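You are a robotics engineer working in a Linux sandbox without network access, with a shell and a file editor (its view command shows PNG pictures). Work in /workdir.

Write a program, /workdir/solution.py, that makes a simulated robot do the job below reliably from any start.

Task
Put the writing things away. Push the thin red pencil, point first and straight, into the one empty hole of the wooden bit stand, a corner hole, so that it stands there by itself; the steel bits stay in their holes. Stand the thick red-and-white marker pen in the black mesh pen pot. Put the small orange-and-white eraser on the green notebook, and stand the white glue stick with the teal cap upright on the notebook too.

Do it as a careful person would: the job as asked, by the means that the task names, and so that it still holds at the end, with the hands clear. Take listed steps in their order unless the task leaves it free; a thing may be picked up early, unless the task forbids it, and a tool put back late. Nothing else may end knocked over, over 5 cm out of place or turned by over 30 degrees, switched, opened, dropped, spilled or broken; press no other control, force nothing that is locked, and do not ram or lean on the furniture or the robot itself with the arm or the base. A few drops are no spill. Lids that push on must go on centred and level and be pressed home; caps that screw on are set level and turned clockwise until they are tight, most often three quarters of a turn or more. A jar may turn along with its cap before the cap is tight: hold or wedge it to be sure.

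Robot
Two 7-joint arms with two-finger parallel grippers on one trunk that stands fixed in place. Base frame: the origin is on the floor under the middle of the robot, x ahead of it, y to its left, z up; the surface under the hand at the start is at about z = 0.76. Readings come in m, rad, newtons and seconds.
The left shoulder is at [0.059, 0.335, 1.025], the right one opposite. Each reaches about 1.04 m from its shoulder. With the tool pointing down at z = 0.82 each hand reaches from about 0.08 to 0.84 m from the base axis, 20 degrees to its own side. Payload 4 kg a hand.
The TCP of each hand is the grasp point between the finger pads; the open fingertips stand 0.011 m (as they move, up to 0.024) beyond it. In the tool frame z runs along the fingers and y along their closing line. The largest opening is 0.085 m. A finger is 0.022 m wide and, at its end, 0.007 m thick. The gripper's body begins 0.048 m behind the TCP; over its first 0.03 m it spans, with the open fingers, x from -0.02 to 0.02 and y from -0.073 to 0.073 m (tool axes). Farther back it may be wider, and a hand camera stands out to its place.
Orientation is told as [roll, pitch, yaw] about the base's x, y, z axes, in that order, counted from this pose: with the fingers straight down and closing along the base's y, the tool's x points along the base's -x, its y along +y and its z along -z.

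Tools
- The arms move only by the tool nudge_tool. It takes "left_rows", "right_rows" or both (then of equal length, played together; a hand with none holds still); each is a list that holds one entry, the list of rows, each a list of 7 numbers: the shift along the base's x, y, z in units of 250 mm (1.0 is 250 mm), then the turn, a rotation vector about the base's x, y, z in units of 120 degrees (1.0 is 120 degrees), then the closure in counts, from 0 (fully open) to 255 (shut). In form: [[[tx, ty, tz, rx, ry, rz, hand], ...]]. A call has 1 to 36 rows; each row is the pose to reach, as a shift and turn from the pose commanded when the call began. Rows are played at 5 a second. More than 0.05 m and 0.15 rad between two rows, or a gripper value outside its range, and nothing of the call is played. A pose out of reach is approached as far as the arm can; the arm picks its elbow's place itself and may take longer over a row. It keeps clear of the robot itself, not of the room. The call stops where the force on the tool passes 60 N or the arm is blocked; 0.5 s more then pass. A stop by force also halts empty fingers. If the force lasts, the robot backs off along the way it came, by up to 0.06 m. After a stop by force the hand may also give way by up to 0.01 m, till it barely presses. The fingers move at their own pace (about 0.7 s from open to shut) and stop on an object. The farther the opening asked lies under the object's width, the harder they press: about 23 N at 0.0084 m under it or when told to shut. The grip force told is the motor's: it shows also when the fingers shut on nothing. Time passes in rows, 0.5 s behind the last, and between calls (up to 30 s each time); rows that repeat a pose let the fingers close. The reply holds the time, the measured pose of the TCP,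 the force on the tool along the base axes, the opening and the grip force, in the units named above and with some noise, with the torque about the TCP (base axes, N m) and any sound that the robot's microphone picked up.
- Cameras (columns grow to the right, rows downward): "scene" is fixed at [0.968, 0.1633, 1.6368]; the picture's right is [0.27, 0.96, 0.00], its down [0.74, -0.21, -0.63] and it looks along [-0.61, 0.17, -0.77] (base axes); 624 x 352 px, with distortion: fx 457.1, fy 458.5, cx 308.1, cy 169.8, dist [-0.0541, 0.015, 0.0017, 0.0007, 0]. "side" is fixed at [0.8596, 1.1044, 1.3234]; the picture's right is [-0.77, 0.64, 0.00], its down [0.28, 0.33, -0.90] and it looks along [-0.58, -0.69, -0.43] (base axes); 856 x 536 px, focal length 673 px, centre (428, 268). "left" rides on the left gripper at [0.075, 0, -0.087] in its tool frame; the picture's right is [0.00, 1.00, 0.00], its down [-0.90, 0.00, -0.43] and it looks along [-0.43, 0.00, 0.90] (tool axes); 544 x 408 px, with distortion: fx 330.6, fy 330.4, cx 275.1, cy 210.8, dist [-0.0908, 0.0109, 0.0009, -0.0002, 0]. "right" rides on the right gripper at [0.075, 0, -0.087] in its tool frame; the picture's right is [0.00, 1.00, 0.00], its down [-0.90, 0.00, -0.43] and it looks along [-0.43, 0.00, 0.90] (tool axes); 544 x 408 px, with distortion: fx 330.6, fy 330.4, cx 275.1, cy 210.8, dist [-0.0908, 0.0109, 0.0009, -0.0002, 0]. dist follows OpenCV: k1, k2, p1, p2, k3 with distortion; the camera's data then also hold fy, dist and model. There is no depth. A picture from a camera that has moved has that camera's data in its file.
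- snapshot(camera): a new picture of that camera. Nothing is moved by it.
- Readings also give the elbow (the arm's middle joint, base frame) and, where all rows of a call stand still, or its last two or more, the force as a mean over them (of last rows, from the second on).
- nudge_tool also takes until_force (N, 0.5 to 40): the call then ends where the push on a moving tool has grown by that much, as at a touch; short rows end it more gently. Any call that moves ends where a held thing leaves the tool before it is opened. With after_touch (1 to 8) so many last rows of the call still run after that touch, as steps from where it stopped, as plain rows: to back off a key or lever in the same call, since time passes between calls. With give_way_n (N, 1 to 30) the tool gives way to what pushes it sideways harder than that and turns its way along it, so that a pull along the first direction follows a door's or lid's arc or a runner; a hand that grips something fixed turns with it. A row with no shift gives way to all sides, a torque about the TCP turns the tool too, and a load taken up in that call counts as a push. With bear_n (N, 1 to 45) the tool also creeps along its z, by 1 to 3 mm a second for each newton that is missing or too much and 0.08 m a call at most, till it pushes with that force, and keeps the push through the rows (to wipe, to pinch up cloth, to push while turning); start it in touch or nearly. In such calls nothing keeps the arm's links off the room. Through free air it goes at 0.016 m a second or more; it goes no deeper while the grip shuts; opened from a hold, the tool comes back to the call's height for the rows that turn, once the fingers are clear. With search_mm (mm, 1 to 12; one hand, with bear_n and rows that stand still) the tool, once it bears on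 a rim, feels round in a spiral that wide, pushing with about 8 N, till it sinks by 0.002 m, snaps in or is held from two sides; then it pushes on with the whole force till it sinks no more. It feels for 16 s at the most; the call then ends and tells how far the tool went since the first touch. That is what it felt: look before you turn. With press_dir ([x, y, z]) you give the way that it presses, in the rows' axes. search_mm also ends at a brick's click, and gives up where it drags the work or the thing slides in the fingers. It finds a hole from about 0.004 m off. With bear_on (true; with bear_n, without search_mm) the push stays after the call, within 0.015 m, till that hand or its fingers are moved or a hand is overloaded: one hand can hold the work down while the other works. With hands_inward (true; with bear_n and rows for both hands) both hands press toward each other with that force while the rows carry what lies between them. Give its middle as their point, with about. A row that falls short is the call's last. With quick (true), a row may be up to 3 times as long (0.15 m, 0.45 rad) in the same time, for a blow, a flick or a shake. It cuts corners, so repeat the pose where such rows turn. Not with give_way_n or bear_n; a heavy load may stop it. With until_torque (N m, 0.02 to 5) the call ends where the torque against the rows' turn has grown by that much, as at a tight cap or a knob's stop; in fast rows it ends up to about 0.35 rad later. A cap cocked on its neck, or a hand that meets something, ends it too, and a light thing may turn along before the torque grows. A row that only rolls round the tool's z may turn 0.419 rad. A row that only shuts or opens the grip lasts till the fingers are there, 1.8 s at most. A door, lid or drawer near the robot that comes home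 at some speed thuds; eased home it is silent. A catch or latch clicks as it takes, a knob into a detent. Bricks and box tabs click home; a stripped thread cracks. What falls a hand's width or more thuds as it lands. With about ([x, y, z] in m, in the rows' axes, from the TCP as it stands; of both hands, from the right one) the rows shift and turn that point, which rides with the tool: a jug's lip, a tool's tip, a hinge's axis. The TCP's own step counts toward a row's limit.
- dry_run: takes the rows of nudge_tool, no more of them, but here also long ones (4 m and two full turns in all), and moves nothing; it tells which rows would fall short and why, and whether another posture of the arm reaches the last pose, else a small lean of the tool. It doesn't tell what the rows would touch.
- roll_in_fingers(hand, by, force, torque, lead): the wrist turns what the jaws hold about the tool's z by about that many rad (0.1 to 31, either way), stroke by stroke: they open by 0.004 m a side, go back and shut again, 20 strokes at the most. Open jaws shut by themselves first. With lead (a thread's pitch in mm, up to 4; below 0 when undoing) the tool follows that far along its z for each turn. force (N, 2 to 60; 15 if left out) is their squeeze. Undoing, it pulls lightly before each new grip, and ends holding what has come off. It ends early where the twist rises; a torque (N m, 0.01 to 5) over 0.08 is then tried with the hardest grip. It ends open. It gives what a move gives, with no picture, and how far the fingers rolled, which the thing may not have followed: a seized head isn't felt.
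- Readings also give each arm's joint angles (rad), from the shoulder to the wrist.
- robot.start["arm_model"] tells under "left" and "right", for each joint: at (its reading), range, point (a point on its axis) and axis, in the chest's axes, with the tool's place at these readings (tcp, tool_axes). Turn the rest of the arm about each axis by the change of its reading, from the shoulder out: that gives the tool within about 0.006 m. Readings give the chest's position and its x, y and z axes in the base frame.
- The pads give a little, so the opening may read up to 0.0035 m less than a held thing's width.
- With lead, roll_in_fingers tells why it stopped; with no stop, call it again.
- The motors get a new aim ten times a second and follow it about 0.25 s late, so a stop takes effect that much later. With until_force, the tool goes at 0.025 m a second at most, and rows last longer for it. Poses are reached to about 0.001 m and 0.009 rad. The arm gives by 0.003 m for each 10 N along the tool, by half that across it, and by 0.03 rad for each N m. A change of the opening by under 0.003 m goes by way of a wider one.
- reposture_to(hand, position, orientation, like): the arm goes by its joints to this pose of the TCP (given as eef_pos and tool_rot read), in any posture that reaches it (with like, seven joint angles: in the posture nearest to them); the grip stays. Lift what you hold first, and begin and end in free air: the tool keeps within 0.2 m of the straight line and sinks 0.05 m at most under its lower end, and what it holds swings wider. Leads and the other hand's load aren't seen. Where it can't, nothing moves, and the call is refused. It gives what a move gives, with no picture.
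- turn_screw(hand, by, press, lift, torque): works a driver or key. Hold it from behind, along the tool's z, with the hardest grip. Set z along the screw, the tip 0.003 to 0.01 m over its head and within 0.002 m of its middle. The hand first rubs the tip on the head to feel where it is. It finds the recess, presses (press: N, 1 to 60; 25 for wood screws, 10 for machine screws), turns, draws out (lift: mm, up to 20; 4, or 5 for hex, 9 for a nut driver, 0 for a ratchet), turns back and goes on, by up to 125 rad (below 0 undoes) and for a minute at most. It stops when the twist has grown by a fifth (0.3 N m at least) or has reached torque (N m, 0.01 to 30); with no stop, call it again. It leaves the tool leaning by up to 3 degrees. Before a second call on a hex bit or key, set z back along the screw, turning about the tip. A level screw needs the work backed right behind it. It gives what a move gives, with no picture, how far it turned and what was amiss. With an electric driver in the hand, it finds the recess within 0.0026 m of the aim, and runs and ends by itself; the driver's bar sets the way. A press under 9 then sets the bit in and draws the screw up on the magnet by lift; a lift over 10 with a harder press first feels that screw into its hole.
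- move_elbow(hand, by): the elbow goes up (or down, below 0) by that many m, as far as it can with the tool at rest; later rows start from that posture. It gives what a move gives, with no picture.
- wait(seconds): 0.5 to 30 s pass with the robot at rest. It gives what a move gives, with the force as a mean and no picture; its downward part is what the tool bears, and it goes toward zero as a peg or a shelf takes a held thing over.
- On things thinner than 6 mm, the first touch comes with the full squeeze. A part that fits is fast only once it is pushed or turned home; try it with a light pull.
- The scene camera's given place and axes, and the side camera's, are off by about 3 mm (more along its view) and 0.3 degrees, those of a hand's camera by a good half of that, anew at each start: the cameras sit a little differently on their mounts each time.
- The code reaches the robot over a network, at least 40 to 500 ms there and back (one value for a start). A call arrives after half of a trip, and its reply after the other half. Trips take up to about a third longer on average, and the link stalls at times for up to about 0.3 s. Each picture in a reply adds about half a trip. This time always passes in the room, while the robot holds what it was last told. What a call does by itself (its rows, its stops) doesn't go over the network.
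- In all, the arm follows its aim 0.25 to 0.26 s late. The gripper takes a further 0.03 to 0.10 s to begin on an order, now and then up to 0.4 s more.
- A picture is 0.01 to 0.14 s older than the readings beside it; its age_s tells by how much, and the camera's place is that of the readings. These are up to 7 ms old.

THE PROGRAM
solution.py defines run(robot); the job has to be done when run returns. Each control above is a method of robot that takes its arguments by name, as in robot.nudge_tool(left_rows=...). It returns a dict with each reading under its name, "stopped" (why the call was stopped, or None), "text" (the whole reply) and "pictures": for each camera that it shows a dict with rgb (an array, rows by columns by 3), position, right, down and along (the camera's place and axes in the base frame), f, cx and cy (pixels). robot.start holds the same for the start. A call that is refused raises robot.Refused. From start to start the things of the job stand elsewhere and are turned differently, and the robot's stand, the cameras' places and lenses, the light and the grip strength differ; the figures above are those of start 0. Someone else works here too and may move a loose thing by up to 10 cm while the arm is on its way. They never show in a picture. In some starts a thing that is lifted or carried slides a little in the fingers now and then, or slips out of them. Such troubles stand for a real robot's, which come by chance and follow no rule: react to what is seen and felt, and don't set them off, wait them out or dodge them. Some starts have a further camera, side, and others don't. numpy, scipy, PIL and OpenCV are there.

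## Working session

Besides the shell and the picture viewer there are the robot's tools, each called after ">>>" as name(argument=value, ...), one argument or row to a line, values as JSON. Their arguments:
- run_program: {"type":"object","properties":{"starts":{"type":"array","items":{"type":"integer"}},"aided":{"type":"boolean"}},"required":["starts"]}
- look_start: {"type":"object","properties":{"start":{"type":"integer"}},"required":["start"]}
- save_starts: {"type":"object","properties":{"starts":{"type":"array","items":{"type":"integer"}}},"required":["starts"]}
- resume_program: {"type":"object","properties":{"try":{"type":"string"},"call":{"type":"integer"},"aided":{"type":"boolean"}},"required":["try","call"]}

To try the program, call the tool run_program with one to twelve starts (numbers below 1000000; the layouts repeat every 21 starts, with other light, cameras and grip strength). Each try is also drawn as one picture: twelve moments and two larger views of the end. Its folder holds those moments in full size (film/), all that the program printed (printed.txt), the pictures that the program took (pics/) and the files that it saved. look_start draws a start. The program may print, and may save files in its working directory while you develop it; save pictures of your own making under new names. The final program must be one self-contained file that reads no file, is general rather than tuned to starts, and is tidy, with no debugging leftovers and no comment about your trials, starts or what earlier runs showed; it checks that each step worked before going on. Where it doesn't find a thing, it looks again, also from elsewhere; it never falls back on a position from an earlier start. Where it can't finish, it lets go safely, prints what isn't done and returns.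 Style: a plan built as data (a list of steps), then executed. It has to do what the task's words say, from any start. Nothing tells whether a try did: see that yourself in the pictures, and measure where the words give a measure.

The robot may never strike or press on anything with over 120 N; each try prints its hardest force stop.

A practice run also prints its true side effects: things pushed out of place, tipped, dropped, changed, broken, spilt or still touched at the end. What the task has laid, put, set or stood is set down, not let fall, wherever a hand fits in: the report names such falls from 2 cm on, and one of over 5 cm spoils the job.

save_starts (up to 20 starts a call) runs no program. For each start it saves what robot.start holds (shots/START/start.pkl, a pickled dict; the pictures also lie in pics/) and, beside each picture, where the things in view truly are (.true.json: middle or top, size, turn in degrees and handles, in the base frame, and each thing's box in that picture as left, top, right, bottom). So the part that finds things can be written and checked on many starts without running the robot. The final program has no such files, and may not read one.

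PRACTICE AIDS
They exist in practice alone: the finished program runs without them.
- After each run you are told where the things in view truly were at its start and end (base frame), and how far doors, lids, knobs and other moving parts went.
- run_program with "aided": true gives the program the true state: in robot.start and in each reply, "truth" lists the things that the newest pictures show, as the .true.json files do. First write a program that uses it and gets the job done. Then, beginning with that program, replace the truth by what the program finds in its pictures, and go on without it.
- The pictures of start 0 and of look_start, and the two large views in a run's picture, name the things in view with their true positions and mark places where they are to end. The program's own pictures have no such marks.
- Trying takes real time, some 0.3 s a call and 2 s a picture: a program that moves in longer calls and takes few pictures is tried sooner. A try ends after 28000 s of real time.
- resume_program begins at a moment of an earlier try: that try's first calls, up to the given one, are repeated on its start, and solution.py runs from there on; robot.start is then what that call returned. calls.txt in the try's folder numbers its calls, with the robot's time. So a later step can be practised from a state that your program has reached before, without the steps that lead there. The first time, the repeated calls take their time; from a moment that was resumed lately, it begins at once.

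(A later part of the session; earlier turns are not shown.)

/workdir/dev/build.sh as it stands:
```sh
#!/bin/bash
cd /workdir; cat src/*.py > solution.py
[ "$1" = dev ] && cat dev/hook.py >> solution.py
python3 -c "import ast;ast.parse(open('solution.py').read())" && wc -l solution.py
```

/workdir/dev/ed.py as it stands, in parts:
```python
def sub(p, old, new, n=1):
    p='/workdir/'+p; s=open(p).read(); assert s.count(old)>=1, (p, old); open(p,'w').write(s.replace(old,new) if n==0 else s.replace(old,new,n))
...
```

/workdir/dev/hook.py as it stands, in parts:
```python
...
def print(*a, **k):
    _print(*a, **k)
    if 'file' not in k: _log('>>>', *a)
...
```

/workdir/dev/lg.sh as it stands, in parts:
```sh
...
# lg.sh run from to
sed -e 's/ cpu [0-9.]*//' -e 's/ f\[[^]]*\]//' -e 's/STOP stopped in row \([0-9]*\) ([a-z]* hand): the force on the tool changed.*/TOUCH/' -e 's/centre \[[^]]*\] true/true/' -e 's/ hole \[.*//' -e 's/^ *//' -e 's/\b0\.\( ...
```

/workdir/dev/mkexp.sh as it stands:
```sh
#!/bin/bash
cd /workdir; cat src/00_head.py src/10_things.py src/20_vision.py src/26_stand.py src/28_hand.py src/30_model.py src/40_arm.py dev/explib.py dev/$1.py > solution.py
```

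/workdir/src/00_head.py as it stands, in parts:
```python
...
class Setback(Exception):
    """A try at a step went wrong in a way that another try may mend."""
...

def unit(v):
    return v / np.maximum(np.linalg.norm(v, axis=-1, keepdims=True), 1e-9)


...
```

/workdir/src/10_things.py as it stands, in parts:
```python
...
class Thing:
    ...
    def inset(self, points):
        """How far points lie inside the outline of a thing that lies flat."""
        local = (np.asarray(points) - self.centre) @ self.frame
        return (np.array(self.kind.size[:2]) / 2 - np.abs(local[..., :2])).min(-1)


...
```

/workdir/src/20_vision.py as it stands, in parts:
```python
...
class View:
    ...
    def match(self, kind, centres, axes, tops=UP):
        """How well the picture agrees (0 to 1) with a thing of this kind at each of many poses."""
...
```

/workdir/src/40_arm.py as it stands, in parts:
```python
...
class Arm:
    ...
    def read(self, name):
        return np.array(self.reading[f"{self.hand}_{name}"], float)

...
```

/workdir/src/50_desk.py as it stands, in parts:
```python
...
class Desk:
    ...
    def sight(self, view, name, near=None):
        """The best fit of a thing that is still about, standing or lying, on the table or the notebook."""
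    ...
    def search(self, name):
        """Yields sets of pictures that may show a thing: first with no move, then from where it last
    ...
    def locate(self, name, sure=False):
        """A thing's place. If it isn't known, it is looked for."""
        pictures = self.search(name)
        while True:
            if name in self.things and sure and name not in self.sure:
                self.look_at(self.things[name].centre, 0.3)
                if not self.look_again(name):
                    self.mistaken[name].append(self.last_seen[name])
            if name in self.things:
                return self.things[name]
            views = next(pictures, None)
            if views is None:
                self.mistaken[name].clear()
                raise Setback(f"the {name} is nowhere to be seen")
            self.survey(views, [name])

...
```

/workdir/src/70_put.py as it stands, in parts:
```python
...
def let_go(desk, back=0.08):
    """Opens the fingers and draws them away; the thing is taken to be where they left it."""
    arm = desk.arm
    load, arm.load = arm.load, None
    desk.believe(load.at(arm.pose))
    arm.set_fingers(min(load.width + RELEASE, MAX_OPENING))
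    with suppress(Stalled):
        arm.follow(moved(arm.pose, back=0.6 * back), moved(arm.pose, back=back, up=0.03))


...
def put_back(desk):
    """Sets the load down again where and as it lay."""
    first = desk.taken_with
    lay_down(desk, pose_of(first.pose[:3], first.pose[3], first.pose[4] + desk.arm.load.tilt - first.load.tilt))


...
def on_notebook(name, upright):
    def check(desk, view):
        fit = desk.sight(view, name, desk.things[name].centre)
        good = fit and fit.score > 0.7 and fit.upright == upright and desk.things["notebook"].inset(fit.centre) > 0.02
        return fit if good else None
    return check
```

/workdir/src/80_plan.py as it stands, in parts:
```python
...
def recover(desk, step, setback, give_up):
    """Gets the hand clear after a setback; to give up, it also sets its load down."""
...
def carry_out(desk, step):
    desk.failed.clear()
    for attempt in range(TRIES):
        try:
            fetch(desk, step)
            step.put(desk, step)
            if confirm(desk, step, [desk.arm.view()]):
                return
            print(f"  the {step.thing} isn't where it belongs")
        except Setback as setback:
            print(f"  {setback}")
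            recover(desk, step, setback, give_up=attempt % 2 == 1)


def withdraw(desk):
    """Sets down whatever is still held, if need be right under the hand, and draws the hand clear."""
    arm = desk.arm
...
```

>>> run_program(
  starts=[125,130,131,133,135,136,138,139,140,141,145,146],
  aided=true,
)

```text
start 125: the program ran to its end; ended at 165 s after 125 calls; force stops 0; side effects: none; picture: runs/039_start125/film.png
truly, at the start (base frame, m): pencil middle [0.509, -0.014, 0.764], turned -135.0 degrees; stand hole for the size eight star bit top [0.626, -0.021, 0.77], turned -135.0 degrees; marker pen middle [0.651, 0.127, 0.769], turned -135.0 degrees; pen pot middle [0.445, -0.242, 0.809], turned 59.0 degrees; eraser middle [0.706, 0.245, 0.766], turned 24.0 degrees; notebook middle [0.849, -0.091, 0.766], turned -130.0 degrees; glue stick middle [0.513, -0.059, 0.808], turned -147.0 degrees; right slotted screw middle [0.564, -0.332, 0.777], turned -129.0 degrees; left slotted screw middle [0.579, -0.313, 0.777], turned -129.0 degrees; right cross screw middle [0.594, -0.295, 0.777], turned -129.0 degrees; left cross screw middle [0.61, -0.276, 0.777], turned -129.0 degrees; screw test block middle [0.587, -0.304, 0.77], turned -129.0 degrees; narrow flat bit middle [0.576, -0.107, 0.783], turned -45.0 degrees; small cross bit middle [0.558, -0.088, 0.783], turned -45.0 degrees; four millimetre hex bit middle [0.593, -0.09, 0.783], turned -45.0 degrees; magnetic bit handle middle [0.678, -0.233, 0.771], turned -44.0 degrees
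truly, at the end (base frame, m): pencil middle [0.627, -0.026, 0.856], turned 88.0 degrees; stand hole for the size eight star bit top [0.627, -0.022, 0.77], turned -136.0 degrees; marker pen middle [0.442, -0.242, 0.831], turned -100.0 degrees; pen pot middle [0.445, -0.242, 0.809], turned 59.0 degrees; eraser middle [0.813, -0.062, 0.779], turned -41.0 degrees; notebook middle [0.849, -0.091, 0.766], turned -130.0 degrees; glue stick middle [0.849, -0.133, 0.821], turned -101.0 degrees; right lamp switch middle [0.571, -1.018, 1.124], turned to 9.0 degrees (shut -9.0, open 9.0); ring light switch middle [0.61, -0.978, 1.124], turned to 9.0 degrees (shut -9.0, open 9.0)
truly, parts that move: right lamp switch turns from -9 (shut) to 9 (open) degrees: 9 at the start, 9 to 9 on the way, 9 at the end; ring light switch turns from -9 (shut) to 9 (open) degrees: 9 at the start, 9 to 9 on the way, 9 at the end
  the marker slipped out of the fingers

start 130: the program ran to its end; ended at 521 s after 418 calls; force stops 0; side effects: marker on the floor; picture: runs/039_start130/film.png
truly, at the start (base frame, m): pencil middle [0.509, 0.057, 0.764], turned -135.0 degrees; stand hole for the size eight star bit top [0.626, 0.05, 0.77], turned -135.0 degrees; marker pen middle [0.651, 0.198, 0.769], turned -135.0 degrees; pen pot middle [0.414, -0.187, 0.809], turned 49.0 degrees; eraser middle [0.843, 0.456, 0.766], turned -116.0 degrees; notebook middle [0.919, -0.022, 0.766], turned -51.0 degrees; glue stick middle [0.365, -0.133, 0.808], turned -35.0 degrees; small cross bit middle [0.558, -0.018, 0.783], turned -45.0 degrees; narrow flat bit middle [0.576, -0.036, 0.783], turned -45.0 degrees; screw test block middle [0.587, -0.233, 0.77], turned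 -129.0 degrees; four millimetre hex bit middle [0.593, -0.019, 0.783], turned -45.0 degrees; size twenty star bit middle [0.575, -0.001, 0.783], turned -45.0 degrees; size fifteen star bit middle [0.592, 0.016, 0.783], turned -45.0 degrees; three millimetre hex bit middle [0.61, -0.002, 0.783], turned -45.0 degrees; magnetic bit handle middle [0.678, -0.162, 0.771], turned -44.0 degrees; bit stand middle [0.601, 0.007, 0.769], turned -135.0 degrees
truly, at the end (base frame, m): pencil middle [0.627, 0.046, 0.856], turned 106.0 degrees; stand hole for the size eight star bit top [0.626, 0.05, 0.77], turned -135.0 degrees; marker pen middle [0.369, 0.155, 0.008], turned 120.0 degrees; pen pot middle [0.414, -0.187, 0.809], turned 49.0 degrees; eraser middle [0.865, -0.037, 0.779], turned 161.0 degrees; notebook middle [0.919, -0.022, 0.766], turned -51.0 degrees; glue stick middle [0.915, 0.011, 0.821], turned -21.0 degrees; magnetic bit handle middle [0.678, -0.162, 0.771], turned -44.0 degrees; screw test block middle [0.587, -0.233, 0.77], turned -129.0 degrees; tin lid middle [0.721, -0.368, 0.817], turned -135.0 degrees; flat screwdriver middle [0.724, -0.137, 0.771], turned -47.0 degrees; lever-lid tin middle [0.721, -0.368, 0.789], turned -135.0 degrees; cross screwdriver middle [0.756, -0.098, 0.771], turned -42.0 degrees; bit stand middle [0.601, 0.007, 0.769], turned -135.0 degrees; crown cap middle [0.721, -0.551, 0.924], turned -150.0 degrees; right lamp switch middle [0.571, -0.947, 1.124], turned to 9.0 degrees (shut -9.0, open 9.0)
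truly, parts that move: right lamp switch turns from -9 (shut) to 9 (open) degrees: 9 at the start, 9 to 9 on the way, 9 at the end; ring light switch turns from -9 (shut) to 9 (open) degrees: 9 at the start, 9 to 9 on the way, 9 at the end; left lamp switch turns from -9 (shut) to 9 (open) degrees: 9 at the start, 9 to 9 on the way, 9 at the end
  the marker slipped out of the fingers
  the marker is nowhere to be seen
  the marker is nowhere to be seen
  the marker is nowhere to be seen
  the marker is nowhere to be seen
  the marker is nowhere to be seen
  the marker is nowhere to be seen
  the marker is nowhere to be seen
  the marker is nowhere to be seen
  the marker is nowhere to be seen
  the marker is nowhere to be seen
  the marker is nowhere to be seen
ABORT

start 131: the program ran to its end; ended at 149 s after 111 calls; force stops 0; side effects: none; picture: runs/039_start131/film.png
truly, at the start (base frame, m): pencil middle [0.37, 0.4, 0.764], turned -90.0 degrees; stand hole for the size eight star bit top [0.457, 0.478, 0.77], turned -90.0 degrees; marker pen middle [0.37, 0.6, 0.769], turned -90.0 degrees; pen pot middle [0.458, 0.158, 0.809], turned 9.0 degrees; eraser middle [0.438, 0.936, 0.766], turned -69.0 degrees; notebook middle [0.543, 0.717, 0.766], turned -9.0 degrees; glue stick middle [0.3, 0.142, 0.808], turned 18.0 degrees; size ten star bit middle [0.457, 0.454, 0.783], turned 0.0 degrees; size fifteen star bit middle [0.457, 0.43, 0.783], turned 0.0 degrees; two millimetre hex bit middle [0.483, 0.478, 0.783], turned 0.0 degrees; size twenty star bit middle [0.457, 0.406, 0.783], turned 0.0 degrees; two and a half millimetre hex bit middle [0.483, 0.454, 0.783], turned 0.0 degrees; three millimetre hex bit middle [0.483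, 0.43, 0.783], turned 0.0 degrees; small cross bit middle [0.457, 0.382, 0.783], turned 0.0 degrees; four millimetre hex bit middle [0.483, 0.406, 0.783], turned 0.0 degrees; bit stand middle [0.47, 0.43, 0.769], turned -90.0 degrees
truly, at the end (base frame, m): pencil middle [0.452, 0.479, 0.856], turned 2.0 degrees; stand hole for the size eight star bit top [0.455, 0.478, 0.77], turned -89.0 degrees; marker pen middle [0.456, 0.157, 0.831], turned 56.0 degrees; pen pot middle [0.458, 0.158, 0.809], turned 9.0 degrees; eraser middle [0.527, 0.769, 0.779], turned -84.0 degrees; notebook middle [0.543, 0.717, 0.766], turned -9.0 degrees; glue stick middle [0.54, 0.691, 0.821], turned 116.0 degrees

start 133: the program ran to its end; ended at 144 s after 103 calls; force stops 0; side effects: none; picture: runs/039_start133/film.png
truly, at the start (base frame, m): pencil middle [0.544, 0.092, 0.764], turned -135.0 degrees; stand hole for the size eight star bit top [0.661, 0.086, 0.77], turned -135.0 degrees; marker pen middle [0.686, 0.233, 0.769], turned -135.0 degrees; pen pot middle [0.38, -0.02, 0.809], turned -106.0 degrees; eraser middle [0.928, 0.424, 0.766], turned 153.0 degrees; notebook middle [0.9, 0.192, 0.766], turned -37.0 degrees; glue stick middle [0.417, -0.112, 0.808], turned -82.0 degrees; small cross bit middle [0.593, 0.018, 0.783], turned -45.0 degrees; narrow flat bit middle [0.612, -0.001, 0.783], turned -45.0 degrees; size twenty star bit middle [0.61, 0.035, 0.783], turned -45.0 degrees; four millimetre hex bit middle [0.629, 0.016, 0.783], turned -45.0 degrees; size fifteen star bit middle [0.627, 0.052, 0.783], turned -45.0 degrees; screw test block middle [0.622, -0.198, 0.77], turned -129.0 degrees; three millimetre hex bit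 middle [0.646, 0.033, 0.783], turned -45.0 degrees; bit stand middle [0.636, 0.043, 0.769], turned -135.0 degrees; size ten star bit middle [0.644, 0.069, 0.783], turned -45.0 degrees
truly, at the end (base frame, m): pencil middle [0.662, 0.081, 0.856], turned 104.0 degrees; stand hole for the size eight star bit top [0.662, 0.085, 0.77], turned -135.0 degrees; marker pen middle [0.384, -0.016, 0.831], turned -117.0 degrees; pen pot middle [0.38, -0.02, 0.809], turned -106.0 degrees; eraser middle [0.936, 0.224, 0.779], turned 141.0 degrees; notebook middle [0.9, 0.192, 0.766], turned -37.0 degrees; glue stick middle [0.846, 0.168, 0.821], turned 174.0 degrees; right lamp switch middle [0.606, -0.911, 1.124], turned to 9.0 degrees (shut -9.0, open 9.0); ring light switch middle [0.646, -0.872, 1.124], turned to 9.0 degrees (shut -9.0, open 9.0)
truly, parts that move: right lamp switch turns from -9 (shut) to 9 (open) degrees: 9 at the start, 9 to 9 on the way, 9 at the end; ring light switch turns from -9 (shut) to 9 (open) degrees: 9 at the start, 9 to 9 on the way, 9 at the end

start 135: the program ran to its end; ended at 179 s after 119 calls; force stops 0; side effects: none; picture: runs/039_start135/film.png
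truly, at the start (base frame, m): pencil middle [0.544, 0.092, 0.764], turned -135.0 degrees; stand hole for the size eight star bit top [0.661, 0.086, 0.77], turned -135.0 degrees; marker pen middle [0.686, 0.233, 0.769], turned -135.0 degrees; pen pot middle [0.312, -0.093, 0.809], turned 25.0 degrees; eraser middle [0.792, 0.348, 0.766], turned -107.0 degrees; notebook middle [0.897, 0.198, 0.766], turned -125.0 degrees; glue stick middle [0.487, -0.126, 0.808], turned -2.0 degrees; small cross bit middle [0.593, 0.018, 0.783], turned -45.0 degrees; narrow flat bit middle [0.612, -0.001, 0.783], turned -45.0 degrees; size twenty star bit middle [0.61, 0.035, 0.783], turned -45.0 degrees; four millimetre hex bit middle [0.629, 0.016, 0.783], turned -45.0 degrees; left slotted screw middle [0.615, -0.207, 0.777], turned -129.0 degrees; right slotted screw middle [0.6, -0.226, 0.777], turned -129.0 degrees; screw test block middle [0.622, -0.198, 0.77], turned -129.0 degrees; size fifteen star bit middle [0.627, 0.052, 0.783], turned -45.0 degrees; three millimetre hex bit middle [0.646, 0.033, 0.783], turned -45.0 degrees
truly, at the end (base frame, m): pencil middle [0.663, 0.081, 0.856], turned 118.0 degrees; stand hole for the size eight star bit top [0.662, 0.084, 0.77], turned -136.0 degrees; marker pen middle [0.312, -0.091, 0.831], turned -132.0 degrees; pen pot middle [0.312, -0.093, 0.809], turned 25.0 degrees; eraser middle [0.853, 0.225, 0.779], turned -138.0 degrees; notebook middle [0.897, 0.198, 0.766], turned -125.0 degrees; glue stick middle [0.91, 0.181, 0.821], turned 70.0 degrees; right lamp switch middle [0.606, -0.911, 1.124], turned to 9.0 degrees (shut -9.0, open 9.0); ring light switch middle [0.646, -0.872, 1.124], turned to 9.0 degrees (shut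 -9.0, open 9.0)
truly, parts that move: right lamp switch turns from -9 (shut) to 9 (open) degrees: 9 at the start, 9 to 9 on the way, 9 at the end; ring light switch turns from -9 (shut) to 9 (open) degrees: 9 at the start, 9 to 9 on the way, 9 at the end

start 136: the program ran to its end; ended at 156 s after 105 calls; force stops 0; side effects: none; picture: runs/039_start136/film.png
truly, at the start (base frame, m): pencil middle [0.52, -0.15, 0.764], turned -90.0 degrees; stand hole for the size eight star bit top [0.607, -0.072, 0.77], turned -90.0 degrees; marker pen middle [0.52, 0.05, 0.769], turned -90.0 degrees; pen pot middle [0.476, -0.353, 0.809], turned -156.0 degrees; eraser middle [0.654, 0.412, 0.766], turned 15.0 degrees; notebook middle [0.797, 0.076, 0.766], turned 80.0 degrees; glue stick middle [0.519, -0.44, 0.808], turned 6.0 degrees; small cross bit middle [0.607, -0.168, 0.783], turned 0.0 degrees; size twenty star bit middle [0.607, -0.144, 0.783], turned 0.0 degrees; size fifteen star bit middle [0.607, -0.12, 0.783], turned 0.0 degrees; size ten star bit middle [0.607, -0.096, 0.783], turned 0.0 degrees; four millimetre hex bit middle [0.633, -0.144, 0.783], turned 0.0 degrees; three millimetre hex bit middle [0.633, -0.12, 0.783], turned 0.0 degrees; bit stand middle [0.62, -0.12, 0.769], turned -90.0 degrees; two and a half millimetre hex bit middle [0.633, -0.096, 0.783], turned 0.0 degrees; two millimetre hex bit middle [0.633, -0.072, 0.783], turned 0.0 degrees
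truly, at the end (base frame, m): pencil middle [0.613, -0.074, 0.856], turned 179.0 degrees; stand hole for the size eight star bit top [0.609, -0.073, 0.77], turned -91.0 degrees; marker pen middle [0.472, -0.351, 0.831], turned -73.0 degrees; pen pot middle [0.476, -0.353, 0.809], turned -156.0 degrees; eraser middle [0.744, 0.089, 0.779], turned -43.0 degrees; notebook middle [0.797, 0.076, 0.766], turned 80.0 degrees; glue stick middle [0.818, 0.073, 0.821], turned -49.0 degrees
truly, parts that move: calliper slide slides from 0 (shut) to 100 (open) mm: -0 at the start, -0 to -0 on the way, -0 at the end

start 138: the program ran to its end; ended at 169 s after 110 calls; force stops 0; side effects: none; picture: runs/039_start138/film.png
truly, at the start (base frame, m): pencil middle [0.32, 0.45, 0.764], turned -90.0 degrees; stand hole for the size eight star bit top [0.407, 0.528, 0.77], turned -90.0 degrees; marker pen middle [0.32, 0.65, 0.769], turned -90.0 degrees; pen pot middle [0.33, 0.221, 0.809], turned 152.0 degrees; eraser middle [0.355, 0.925, 0.766], turned -94.0 degrees; notebook middle [0.676, 0.694, 0.766], turned 113.0 degrees; glue stick middle [0.441, 0.154, 0.808], turned 51.0 degrees; size ten star bit middle [0.407, 0.504, 0.783], turned 0.0 degrees; size fifteen star bit middle [0.407, 0.48, 0.783], turned 0.0 degrees; size twenty star bit middle [0.407, 0.456, 0.783], turned 0.0 degrees; two and a half millimetre hex bit middle [0.433, 0.504, 0.783], turned 0.0 degrees; two millimetre hex bit middle [0.433, 0.528, 0.783], turned 0.0 degrees; three millimetre hex bit middle [0.433, 0.48, 0.783], turned 0.0 degrees; small cross bit middle [0.407, 0.432, 0.783], turned 0.0 degrees; four millimetre hex bit middle [0.433, 0.456, 0.783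], turned 0.0 degrees; bit stand middle [0.42, 0.48, 0.769], turned -90.0 degrees
truly, at the end (base frame, m): pencil middle [0.411, 0.53, 0.856], turned -148.0 degrees; stand hole for the size eight star bit top [0.408, 0.528, 0.77], turned -90.0 degrees; marker pen middle [0.336, 0.224, 0.831], turned -109.0 degrees; pen pot middle [0.33, 0.221, 0.809], turned 152.0 degrees; eraser middle [0.629, 0.68, 0.779], turned -157.0 degrees; notebook middle [0.676, 0.694, 0.766], turned 113.0 degrees; glue stick middle [0.696, 0.708, 0.821], turned 27.0 degrees; two and a half millimetre hex bit middle [0.434, 0.504, 0.783], turned 0.0 degrees

start 139: the program ran to its end; ended at 162 s after 108 calls; force stops 0; side effects: none; picture: runs/039_start139/film.png
truly, at the start (base frame, m): pencil middle [0.509, -0.014, 0.764], turned -135.0 degrees; stand hole for the size eight star bit top [0.626, -0.02, 0.77], turned -135.0 degrees; marker pen middle [0.651, 0.127, 0.769], turned -135.0 degrees; pen pot middle [0.325, -0.189, 0.809], turned 68.0 degrees; eraser middle [0.894, 0.221, 0.766], turned 120.0 degrees; notebook middle [0.838, 0.056, 0.766], turned 132.0 degrees; glue stick middle [0.552, -0.163, 0.808], turned 170.0 degrees; small cross bit middle [0.558, -0.088, 0.783], turned -45.0 degrees; narrow flat bit middle [0.576, -0.107, 0.783], turned -45.0 degrees; size twenty star bit middle [0.575, -0.071, 0.783], turned -45.0 degrees; four millimetre hex bit middle [0.593, -0.09, 0.783], turned -45.0 degrees; size fifteen star bit middle [0.592, -0.054, 0.783], turned -45.0 degrees; screw test block middle [0.587, -0.304, 0.77], turned -129.0 degrees; three millimetre hex bit middle [0.61, -0.073, 0.783], turned -45.0 degrees; bit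 stand middle [0.601, -0.064, 0.769], turned -135.0 degrees; size ten star bit middle [0.609, -0.037, 0.783], turned -45.0 degrees
truly, at the end (base frame, m): pencil middle [0.629, -0.025, 0.856], turned 135.0 degrees; stand hole for the size eight star bit top [0.627, -0.022, 0.77], turned -136.0 degrees; marker pen middle [0.324, -0.184, 0.831], turned -131.0 degrees; pen pot middle [0.325, -0.189, 0.809], turned 68.0 degrees; eraser middle [0.876, 0.089, 0.779], turned 132.0 degrees; notebook middle [0.838, 0.056, 0.766], turned 132.0 degrees; glue stick middle [0.816, 0.078, 0.821], turned -132.0 degrees; right lamp switch middle [0.571, -1.017, 1.124], turned to 9.0 degrees (shut -9.0, open 9.0); ring light switch middle [0.61, -0.978, 1.124], turned to 9.0 degrees (shut -9.0, open 9.0)
truly, parts that move: right lamp switch turns from -9 (shut) to 9 (open) degrees: 9 at the start, 9 to 9 on the way, 9 at the end; ring light switch turns from -9 (shut) to 9 (open) degrees: 9 at the start, 9 to 9 on the way, 9 at the end

start 140: the program ran to its end; ended at 182 s after 103 calls; force stops 0; side effects: none; picture: runs/039_start140/film.png
truly, at the start (base frame, m): pencil middle [0.509, 0.057, 0.764], turned -135.0 degrees; stand hole for the size eight star bit top [0.626, 0.05, 0.77], turned -135.0 degrees; marker pen middle [0.651, 0.198, 0.769], turned -135.0 degrees; pen pot middle [0.335, -0.171, 0.809], turned -73.0 degrees; eraser middle [0.727, 0.27, 0.766], turned 126.0 degrees; notebook middle [0.868, -0.03, 0.766], turned 54.0 degrees; glue stick middle [0.495, 0.089, 0.808], turned 123.0 degrees; small cross bit middle [0.558, -0.018, 0.783], turned -45.0 degrees; narrow flat bit middle [0.576, -0.036, 0.783], turned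 -45.0 degrees; right slotted screw middle [0.564, -0.261, 0.777], turned -129.0 degrees; size twenty star bit middle [0.575, -0.001, 0.783], turned -45.0 degrees; four millimetre hex bit middle [0.593, -0.019, 0.783], turned -45.0 degrees; screw test block middle [0.587, -0.233, 0.77], turned -129.0 degrees; size fifteen star bit middle [0.592, 0.016, 0.783], turned -45.0 degrees; three millimetre hex bit middle [0.61, -0.002, 0.783], turned -45.0 degrees; bit stand middle [0.601, 0.007, 0.769], turned -135.0 degrees
truly, at the end (base frame, m): pencil middle [0.627, 0.046, 0.856], turned 106.0 degrees; stand hole for the size eight star bit top [0.626, 0.05, 0.77], turned -135.0 degrees; marker pen middle [0.332, -0.174, 0.831], turned -115.0 degrees; pen pot middle [0.335, -0.171, 0.809], turned -73.0 degrees; eraser middle [0.831, 0.0, 0.779], turned 131.0 degrees; notebook middle [0.868, -0.03, 0.766], turned 54.0 degrees; glue stick middle [0.872, -0.066, 0.821], turned 177.0 degrees
truly, parts that move: right lamp switch turns from -9 (shut) to 9 (open) degrees: 9 at the start, 9 to 9 on the way, 9 at the end

start 141: the program ran to its end; ended at 170 s after 105 calls; force stops 0; side effects: none; picture: runs/039_start141/film.png
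truly, at the start (base frame, m): pencil middle [0.544, -0.049, 0.764], turned -135.0 degrees; stand hole for the size eight star bit top [0.661, -0.056, 0.77], turned -135.0 degrees; marker pen middle [0.686, 0.092, 0.769], turned -135.0 degrees; pen pot middle [0.537, -0.262, 0.809], turned -13.0 degrees; eraser middle [0.776, 0.228, 0.766], turned -57.0 degrees; notebook middle [0.875, 0.006, 0.766], turned 49.0 degrees; glue stick middle [0.531, -0.012, 0.808], turned -165.0 degrees; small cross bit middle [0.593, -0.124, 0.783], turned -45.0 degrees; narrow flat bit middle [0.612, -0.142, 0.783], turned -45.0 degrees; size twenty star bit middle [0.61, -0.107, 0.783], turned -45.0 degrees; four millimetre hex bit middle [0.629, -0.125, 0.783], turned -45.0 degrees; size fifteen star bit middle [0.627, -0.09, 0.783], turned -45.0 degrees; three millimetre hex bit middle [0.646, -0.108, 0.783], turned -45.0 degrees; bit stand middle [0.636, -0.099, 0.769], turned -135.0 degrees; size ten star bit middle [0.644, -0.073, 0.783], turned -45.0 degrees; two and a half millimetre hex bit middle [0.663, -0.091, 0.783], turned -45.0 degrees
truly, at the end (base frame, m): pencil middle [0.662, -0.06, 0.856], turned 112.0 degrees; stand hole for the size eight star bit top [0.662, -0.057, 0.77], turned -135.0 degrees; marker pen middle [0.536, -0.255, 0.825], turned 73.0 degrees; pen pot middle [0.537, -0.262, 0.809], turned -13.0 degrees; eraser middle [0.845, 0.039, 0.779], turned -57.0 degrees; notebook middle [0.875, 0.006, 0.766], turned 49.0 degrees; glue stick middle [0.898, -0.011, 0.821], turned -120.0 degrees

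start 145: the program ran to its end; ended at 162 s after 103 calls; force stops 0; side effects: none; picture: runs/039_start145/film.png
truly, at the start (base frame, m): pencil middle [0.544, 0.021, 0.764], turned -135.0 degrees; stand hole for the size eight star bit top [0.661, 0.015, 0.77], turned -135.0 degrees; marker pen middle [0.686, 0.163, 0.769], turned -135.0 degrees; pen pot middle [0.4, -0.081, 0.809], turned -59.0 degrees; eraser middle [0.617, 0.153, 0.766], turned 51.0 degrees; notebook middle [0.881, 0.038, 0.766], turned -136.0 degrees; glue stick middle [0.37, -0.192, 0.808], turned -119.0 degrees; left slotted screw middle [0.615, -0.278, 0.777], turned -129.0 degrees; small cross bit middle [0.593, -0.053, 0.783], turned -45.0 degrees; narrow flat bit middle [0.612, -0.071, 0.783], turned -45.0 degrees; screw test block middle [0.622, -0.269, 0.77], turned -129.0 degrees; size twenty star bit middle [0.61, -0.036, 0.783], turned -45.0 degrees; four millimetre hex bit middle [0.629, -0.054, 0.783], turned -45.0 degrees; size fifteen star bit middle [0.627, -0.019, 0.783], turned -45.0 degrees; size ten star bit middle [0.644, -0.002, 0.783], turned -45.0 degrees
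truly, at the end (base frame, m): pencil middle [0.661, 0.011, 0.856], turned 98.0 degrees; stand hole for the size eight star bit top [0.661, 0.015, 0.77], turned -135.0 degrees; marker pen middle [0.4, -0.082, 0.831], turned -117.0 degrees; pen pot middle [0.4, -0.081, 0.809], turned -59.0 degrees; eraser middle [0.818, 0.053, 0.779], turned -17.0 degrees; notebook middle [0.881, 0.038, 0.766], turned -136.0 degrees; glue stick middle [0.893, 0.018, 0.821], turned -178.0 degrees; right lamp switch middle [0.606, -0.982, 1.124], turned to 9.0 degrees (shut -9.0, open 9.0)
truly, parts that move: right lamp switch turns from -9 (shut) to 9 (open) degrees: 9 at the start, 9 to 9 on the way, 9 at the end

start 146: the program ran to its end; ended at 176 s after 104 calls; force stops 0; side effects: none; picture: runs/039_start146/film.png
truly, at the start (base frame, m): pencil middle [0.509, -0.014, 0.764], turned -135.0 degrees; stand hole for the size eight star bit top [0.626, -0.02, 0.77], turned -135.0 degrees; marker pen middle [0.651, 0.127, 0.769], turned -135.0 degrees; pen pot middle [0.446, -0.242, 0.809], turned 59.0 degrees; eraser middle [0.706, 0.245, 0.766], turned 24.0 degrees; notebook middle [0.849, -0.09, 0.766], turned -130.0 degrees; glue stick middle [0.513, -0.059, 0.808], turned -147.0 degrees; small cross bit middle [0.558, -0.088, 0.783], turned -45.0 degrees; narrow flat bit middle [0.576, -0.107, 0.783], turned -45.0 degrees; size twenty star bit middle [0.575, -0.071, 0.783], turned -45.0 degrees; screw test block middle [0.587, -0.304, 0.77], turned -129.0 degrees; four millimetre hex bit middle [0.593, -0.09, 0.783], turned -45.0 degrees; size fifteen star bit middle [0.592, -0.054, 0.783], turned -45.0 degrees; three millimetre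 hex bit middle [0.61, -0.073, 0.783], turned -45.0 degrees; bit stand middle [0.601, -0.064, 0.769], turned -135.0 degrees; size ten star bit middle [0.609, -0.037, 0.783], turned -45.0 degrees
truly, at the end (base frame, m): pencil middle [0.627, -0.024, 0.856], turned 125.0 degrees; stand hole for the size eight star bit top [0.626, -0.02, 0.77], turned -135.0 degrees; marker pen middle [0.444, -0.24, 0.831], turned -102.0 degrees; pen pot middle [0.446, -0.242, 0.809], turned 59.0 degrees; eraser middle [0.807, -0.058, 0.779], turned -42.0 degrees; notebook middle [0.849, -0.09, 0.766], turned -130.0 degrees; glue stick middle [0.86, -0.11, 0.821], turned -157.0 degrees; right lamp switch middle [0.571, -1.017, 1.124], turned to 9.0 degrees (shut -9.0, open 9.0); ring light switch middle [0.61, -0.978, 1.124], turned to 9.0 degrees (shut -9.0, open 9.0)
truly, parts that move: right lamp switch turns from -9 (shut) to 9 (open) degrees: 9 at the start, 9 to 9 on the way, 9 at the end; ring light switch turns from -9 (shut) to 9 (open) degrees: 9 at the start, 9 to 9 on the way, 9 at the end
```

```bash
cd /workdir; n=$(grep -n ">>>" runs/039_start130/log.txt | head -1 | cut -d: -f1); sed -n "$((n-9)),$((n+14))p" runs/039_start130/log.txt | grep -v snap | sed -e 's/ cpu [0-9.]*//' -e 's/ f\[[^]]*\]//' | cut -c1-190; echo; echo 141; n=$(grep -n "find_in_pot" runs/039_start141/log.txt | head -1 | cut -d: -f1); sed -n "$((n-22)),$((n+2))p" runs/039_start141/log.txt | grep -v snap | sed -e 's/ cpu [0-9.]*//' | cut -c1-170
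```

```text
#49 t72.5 nudge l n6 p[0.6068 0.1570 0.8153] y42 t45 w0.0443 q[1.1 1.7 -0.4 0.5 -1.1]
    see marker 0.94 [0.650 0.198] err [-1 0 0] 0.6
    best_grip left [0.61 0.16 0.79 0.80 0.79] w0.018 cost 4.6
#51 t74.9 nudge l n7 uf p[0.6072 0.1542 0.7861] y46 t45 w0.0443 q[1.1 1.6 -0.4 0.6 -1.2]
#52 t76.2 nudge l n1 p[0.6071 0.1541 0.7861] y46 t45 w0.02 q[1.1 1.6 -0.4 0.6 -1.2]
#53 t77.7 nudge l n4 p[0.6073 0.1542 0.8265] y46 t45 w0.02 q[1.2 1.6 -0.4 0.6 -1.2]
    best_route to [0.55 -0.09 1.03 1.05 -0.79] cost 3.4
#55 t80.8 nudge l n16 p[0.5069 0.0536 1.0064] y45 t-7 w0.0 q[0.9 1.2 -0.6 1.5 -0.9] STOP stopped in row 10 (left hand): the held thing left the tool; the commanded pose is now the measured o
>>>   the marker slipped out of the fingers
#56 t82.0 nudge l n1 p[0.5063 0.0532 1.0057] y45 t-7 w0.03 q[0.9 1.2 -0.6 1.5 -0.9]
#57 t83.8 nudge l n5 p[0.5069 0.0531 1.0758] y45 t-6 w0.03 q[0.9 1.0 -0.6 1.7 -0.9]
      TRUTH marker [0.651 0.198 0.769] -> [0.369 0.155 0.008] yaw -135.0->120.0 tilt 54 z [-0.006, 0.022]
    best_route to [0.51 0.06 1.08 0.79 0.00] cost 0.2
#62 t86.5 nudge l n4 p[0.5131 0.0597 1.0849] y45 t0 w0.03 q[1.0 1.0 -0.5 1.7 -1.0]
    best_route to [0.44 0.25 1.08 1.31 0.20] cost 1.3
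#65 t89.5 nudge l n8 p[0.4357 0.2463 1.0805] y75 t11 w0.03 q[1.4 1.6 -0.2 1.4 -1.3]
    see marker 0.72 [0.700 -0.073] err [331 -228 761] -7.9
    best_grip right [0.72 -0.12 0.79 1.96 0.45] w0.018 cost 14.3

141
    best_grip left [0.65 0.05 0.79 0.77 0.45] w0.018 cost 16.0
    best_route to [0.65 0.05 0.82 0.77 0.45] cost 0.7
#51 t81.9 nudge l n6 p[0.6478 0.0535 0.8151] y44 t26 w0.0437 f[-0.3 0.1 -0.2] q[1.1 1.2 -0.6 1.0 -1.0]
    see marker 0.99 [0.685 0.092] err [-1 0 0] -2.1
    best_grip left [0.65 0.06 0.79 0.75 0.45] w0.018 cost 16.9
#53 t84.6 nudge l n7 uf p[0.6460 0.0568 0.7881] y43 t25 w0.0437 f[0.1 0.8 -0.3] q[1.0 1.2 -0.6 1.0 -1.0]
#54 t85.9 nudge l n1 p[0.6461 0.0570 0.7885] y43 t25 w0.0206 f[0.3 -0.1 -0.2] q[1.0 1.2 -0.6 1.0 -1.0]
#55 t87.5 nudge l n4 p[0.6460 0.0572 0.8283] y43 t25 w0.0206 f[0.0 0.1 0.0] q[1.1 1.2 -0.6 1.0 -1.0]
    best_route to [0.65 -0.10 0.97 1.31 -1.13] cost 3.5
#57 t92.0 nudge l n16 p[0.6515 -0.0965 0.9680] y75 t-64 w0.02 f[-0.5 0.1 -0.1] q[0.5 0.8 -1.5 1.6 -1.2]
      TRUTH marker [0.686 0.092 0.769] -> [0.646 -0.118 0.914] yaw -135.0->82.0 tilt 92 z [0.846, 0.981]
    see pot 0.71 [0.532 -0.266] up err [-5 -4 0]
    best_route to [0.54 -0.25 1.00 1.31 -1.13] cost 1.4
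#60 t95.3 nudge l n8 p[0.5361 -0.2472 1.0033] y75 t-65 w0.02 f[-0.1 0.1 0.7] q[0.5 1.1 -1.6 1.4 -1.2]
#61 t102.4 nudge l n36 uf p[0.5380 -0.2470 0.8853] y75 t-65 w0.02 f[-0.1 -0.8 0.2] q[0.4 1.1 -1.6 1.4 -1.0] STOP stopped in row 32 (left hand): the force on the tool chan
    see marker 1.00 [0.533 -0.266] up err [-113 -148 -81]
#62 t103.6 nudge l n1 p[0.5379 -0.2460 0.8851] y75 t-65 w0.0408 f[-0.1 -0.3 0.2] q[0.4 1.1 -1.6 1.4 -1.0]
#63 t105.3 nudge l n5 p[0.5573 -0.1765 0.9494] y75 t-64 w0.0408 f[-1.0 0.3 -0.4] q[0.4 1.2 -1.6 1.5 -1.0]
      TRUTH marker [0.646 -0.118 0.914] -> [0.536 -0.255 0.825] yaw 82.0->73.0 tilt 121 z [0.763, 0.888]
    find_in_pot 0.65 [0.09 0.32 0.94] err [6 17 4]
    see marker 0.65 [0.532 -0.266] up err [-4 -11 4]
    best_grip left [0.77 0.23 0.79 -1.02 0.60] w0.022 cost 5.5
```

View /workdir/runs/039_start130/film.png

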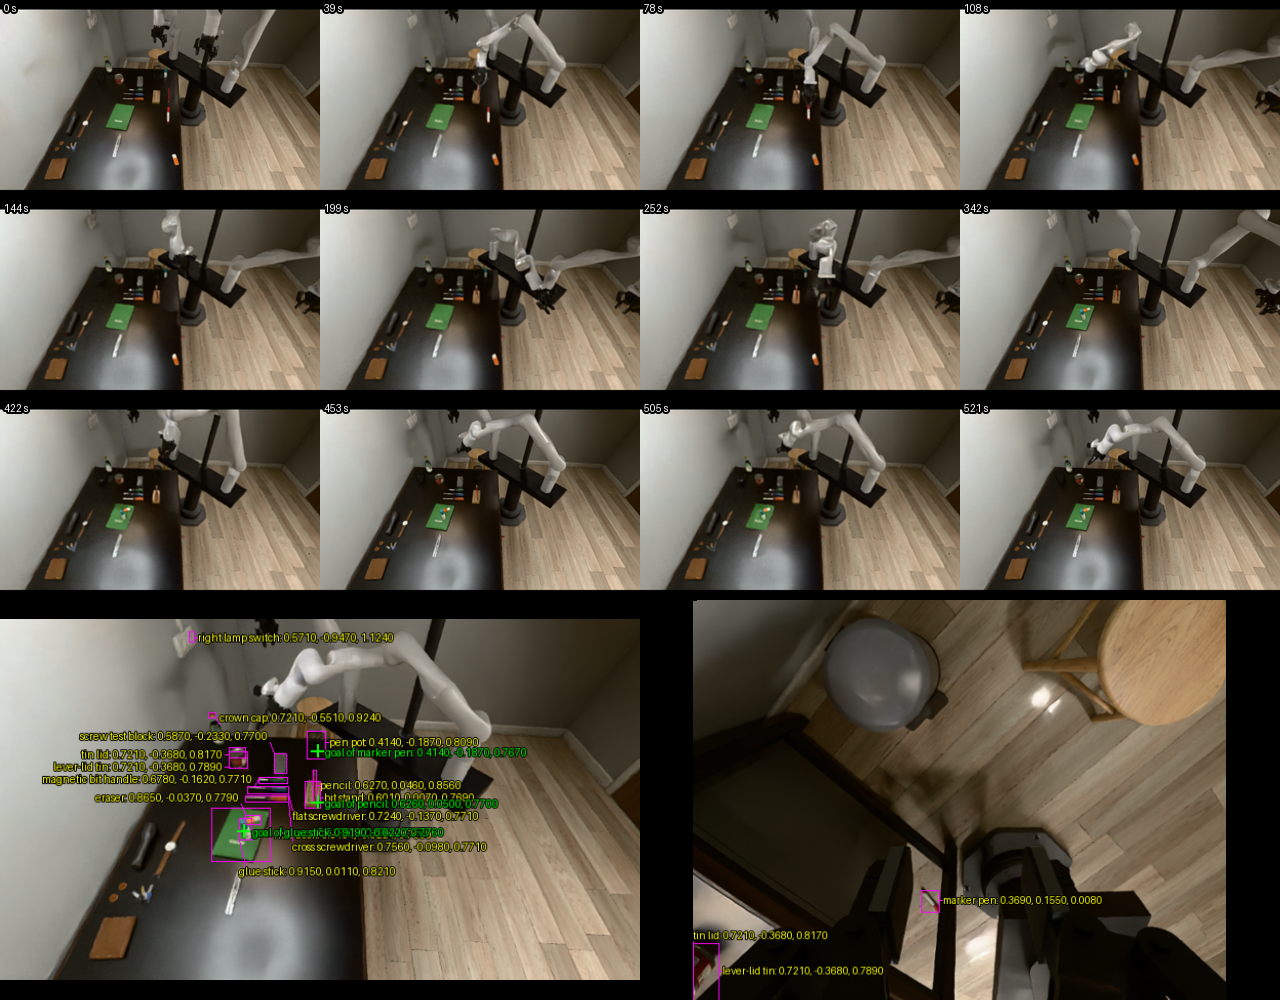

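```bash
cd /workdir && cat > dev/slips.py <<'E'
import sys,glob,re,numpy as np
for d in sorted(glob.glob('/workdir/runs/0[2-9]*_start*')):
    if int(d.split('/')[-1][:3])<int(sys.argv[1]): continue
    try: L=open(d+'/log.txt').read().splitlines()
    except Exception: continue
    for i,l in enumerate(L):
        m=re.match(r'>>>\s+(?:and )?the (\w+) slipped',l)
        if not m: continue
        mv=[x for x in L[:i] if re.match(r'#\d+ t[\d.]+ nudge',x)]
        g=lambda x:(float(re.search(r' t([\d.]+) ',x)[1]),np.array(re.search(r' p\[([^\]]*)\]',x)[1].split(),float),*map(int,re.search(r' y(-?\d+) t(-?\d+)',x).groups()))
        t,p,y,tl=g(mv[-1]); t0,p0,y0,tl0=g(mv[-2])
        shut=[x for x in mv if ' n1 ' in x][-1]; ts,ps,*_=g(shut)
        tr=next((x for x in L[i:] if f'TRUTH {m[1]}' in x or '>>>' in x and x is not l),'')
        e=re.search(r'-> \[([^\]]*)\] yaw \S+>(\S+) tilt',tr); 
        q=np.array(e[1].split(),float) if e else None
        row=re.search(r'row (\d+)',mv[-1])
        print(d.split('/')[-1],m[1],f'{t-ts:4.1f}s after grip, moved {np.linalg.norm((p-ps)[:2]):.2f} h {p[2]-.76:.2f} yaw {y} tilt {tl}', f'end-hand {np.round((q-p)[:2],2)} z {q[2]} from pick {np.round((q-ps)[:2],2)}' if e else 'stayed')
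E
python3 dev/slips.py 30
```

```text
031_start5 pencil  1.5s after grip, moved 0.00 h 0.06 yaw -89 tilt 45 stayed
031_start5 pencil  4.1s after grip, moved 0.04 h 0.20 yaw -43 tilt 19 end-hand [-0.01 -0.02] z 0.764 from pick [0.02 0.  ]
032_start10 pencil  1.7s after grip, moved 0.00 h 0.06 yaw -89 tilt 45 stayed
032_start10 pencil  1.7s after grip, moved 0.00 h 0.06 yaw -87 tilt 45 stayed
032_start2 pencil  0.0s after grip, moved 0.00 h 0.12 yaw 136 tilt -67 end-hand [ 0.03 -0.02] z 0.85 from pick [ 0.03 -0.02]
032_start30 pencil  0.0s after grip, moved 0.00 h 0.12 yaw -135 tilt -71 end-hand [0.04 0.02] z 0.852 from pick [0.04 0.02]
033_start2 pencil  0.0s after grip, moved 0.00 h 0.14 yaw 134 tilt -36 end-hand [-0.    0.01] z 0.852 from pick [-0.    0.01]
033_start4 marker 39.1s after grip, moved 0.00 h 0.04 yaw 39 tilt 46 end-hand [0.07 0.01] z 0.768 from pick [0.08 0.01]
033_start7 glue  4.8s after grip, moved 0.24 h 0.27 yaw -35 tilt 20 end-hand [-0.11 -0.15] z 0.773 from pick [ 0.08 -0.  ]
033_start8 pencil  2.1s after grip, moved 0.00 h 0.06 yaw -135 tilt 45 end-hand [-0.03 -0.03] z 0.764 from pick [-0.03 -0.03]
035_start35 pencil  0.0s after grip, moved 0.00 h 0.16 yaw -135 tilt -44 stayed
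035_start35 pencil 23.2s after grip, moved 0.10 h 0.18 yaw 38 tilt -23 end-hand [-0.05 -0.14] z 0.764 from pick [-0.06 -0.04]
035_start4 marker  4.0s after grip, moved 0.09 h 0.19 yaw 62 tilt 18 end-hand [0.03 0.12] z 0.769 from pick [-0.02  0.04]
035_start4 glue  5.0s after grip, moved 0.36 h 0.24 yaw -28 tilt 45 end-hand [-0.26 -0.01] z 0.773 from pick [0.07 0.13]
035_start4 glue  1.4s after grip, moved 0.00 h 0.07 yaw -138 tilt 45 end-hand [-0.03 -0.02] z 0.773 from pick [-0.03 -0.02]
035_start7 pencil  4.8s after grip, moved 0.03 h 0.19 yaw -132 tilt 6 end-hand [-0.03  0.  ] z 0.764 from pick [ 0.   -0.02]
035_start7 marker  1.6s after grip, moved 0.00 h 0.07 yaw 44 tilt 45 end-hand [0.03 0.04] z 0.769 from pick [0.03 0.04]
035_start7 marker  2.9s after grip, moved 0.00 h 0.07 yaw 42 tilt 45 end-hand [0.04 0.04] z 0.769 from pick [0.04 0.04]
035_start7 marker  4.4s after grip, moved 0.10 h 0.22 yaw 43 tilt 3 end-hand [0.02 0.  ] z 0.769 from pick [-0.06 -0.05]
035_start7 eraser  1.6s after grip, moved 0.00 h 0.06 yaw -28 tilt 49 end-hand [ 0.01 -0.  ] z 0.766 from pick [ 0.01 -0.  ]
035_start7 eraser  4.4s after grip, moved 0.16 h 0.19 yaw -36 tilt 49 end-hand [0.08 0.07] z 0.766 from pick [-0.03 -0.05]
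036_start35 marker 10.4s after grip, moved 0.41 h 0.21 yaw 60 tilt -55 end-hand [ 0.01 -0.02] z 0.831 from pick [-0.26 -0.33]
036_start7 glue  4.7s after grip, moved 0.24 h 0.22 yaw 36 tilt 25 end-hand [-0.1  -0.04] z 0.773 from pick [0.11 0.07]
036_start7 glue 10.1s after grip, moved 0.56 h 0.12 yaw 127 tilt -45 end-hand [-0.03  0.05] z 0.821 from pick [0.44 0.36]
036_start7 glue  4.3s after grip, moved 0.10 h 0.24 yaw 8 tilt 41 end-hand [0.01 0.01] z 0.821 from pick [-0.05 -0.07]
036_start7 glue  7.6s after grip, moved 0.10 h 0.12 yaw -39 tilt 40 end-hand [-0.05  0.03] z 0.821 from pick [0.06 0.04]
037_start53 marker  1.3s after grip, moved 0.00 h 0.07 yaw -90 tilt 45 end-hand [-0.   -0.05] z 0.769 from pick [-0.   -0.05]
037_start54 marker  5.2s after grip, moved 0.21 h 0.30 yaw -13 tilt 5 end-hand [-0.04  0.05] z 0.769 from pick [-0.03 -0.16]
037_start54 eraser  4.9s after grip, moved 0.30 h 0.25 yaw 39 tilt 17 end-hand [-0.06  0.09] z 0.766 from pick [ 0.1  -0.16]
037_start55 marker  1.4s after grip, moved 0.00 h 0.07 yaw 44 tilt 35 end-hand [0.05 0.03] z 0.77 from pick [0.05 0.03]
038_start119 pencil  5.6s after grip, moved 0.05 h 0.21 yaw -127 tilt -5 end-hand [-0.03 -0.01] z 0.764 from pick [ 0.   -0.04]
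038_start120 marker  1.4s after grip, moved 0.00 h 0.07 yaw 47 tilt 26 stayed
038_start120 marker  3.8s after grip, moved 0.08 h 0.20 yaw 56 tilt -3 end-hand [ 0.03 -0.07] z 0.768 from pick [-0.05 -0.04]
038_start125 marker  3.7s after grip, moved 0.06 h 0.20 yaw 54 tilt 11 end-hand [0.07 0.07] z 0.769 from pick [0.01 0.03]
038_start125 glue  4.3s after grip, moved 0.24 h 0.25 yaw -26 tilt 40 end-hand [ 0.05 -0.04] z 0.786 from pick [ 0.29 -0.06]
039_start125 marker  1.4s after grip, moved 0.00 h 0.07 yaw 44 tilt 45 end-hand [-0.06 -0.22] z 0.968 from pick [-0.06 -0.22]
039_start130 marker  4.6s after grip, moved 0.14 h 0.25 yaw 45 tilt -7 end-hand [-0.14  0.1 ] z 0.008 from pick [-0.24  0.  ]
```

```bash
cd /workdir && python3 - <<'E'
import sys; sys.path.insert(0,'dev')
from ed import *
sub('src/00_head.py','''def unit(v):''','''class Missing(Setback):
    """A search all over the table hasn't found a thing."""


def unit(v):''')
sub('src/50_desk.py','''raise Setback(f"the {name} is nowhere to be seen")''','''raise Missing(f"the {name} is nowhere to be seen")''')
sub('src/80_plan.py','''            print(f"  {setback}")
            recover(desk, step, setback, give_up=attempt % 2 == 1)
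''','''            print(f"  {setback}")
            hopeless = isinstance(setback, Missing)
            recover(desk, step, setback, give_up=hopeless or attempt % 2 == 1)
            if hopeless:
                return
''')
sub('src/80_plan.py','''    arm = desk.arm
    with suppress(Setback):
        if arm.load:
            put_back(desk)
''','''    arm = desk.arm
    if not arm:
        return
    with suppress(Setback):
        if arm.load:
            put_back(desk)
''')
sub('src/70_put.py','''        fit = desk.sight(view, name, desk.things[name].centre)
        good = fit and fit.score > 0.7 and fit.upright == upright and desk.things["notebook"].inset(fit.centre) > 0.02
''','''        fit, notebook = desk.sight(view, name, desk.things[name].centre), desk.things.get("notebook")
        good = fit and notebook and fit.score > 0.7 and fit.upright == upright and notebook.inset(fit.centre) > 0.02
''')
E
dev/build.sh dev
```

```text
1868 solution.py
```

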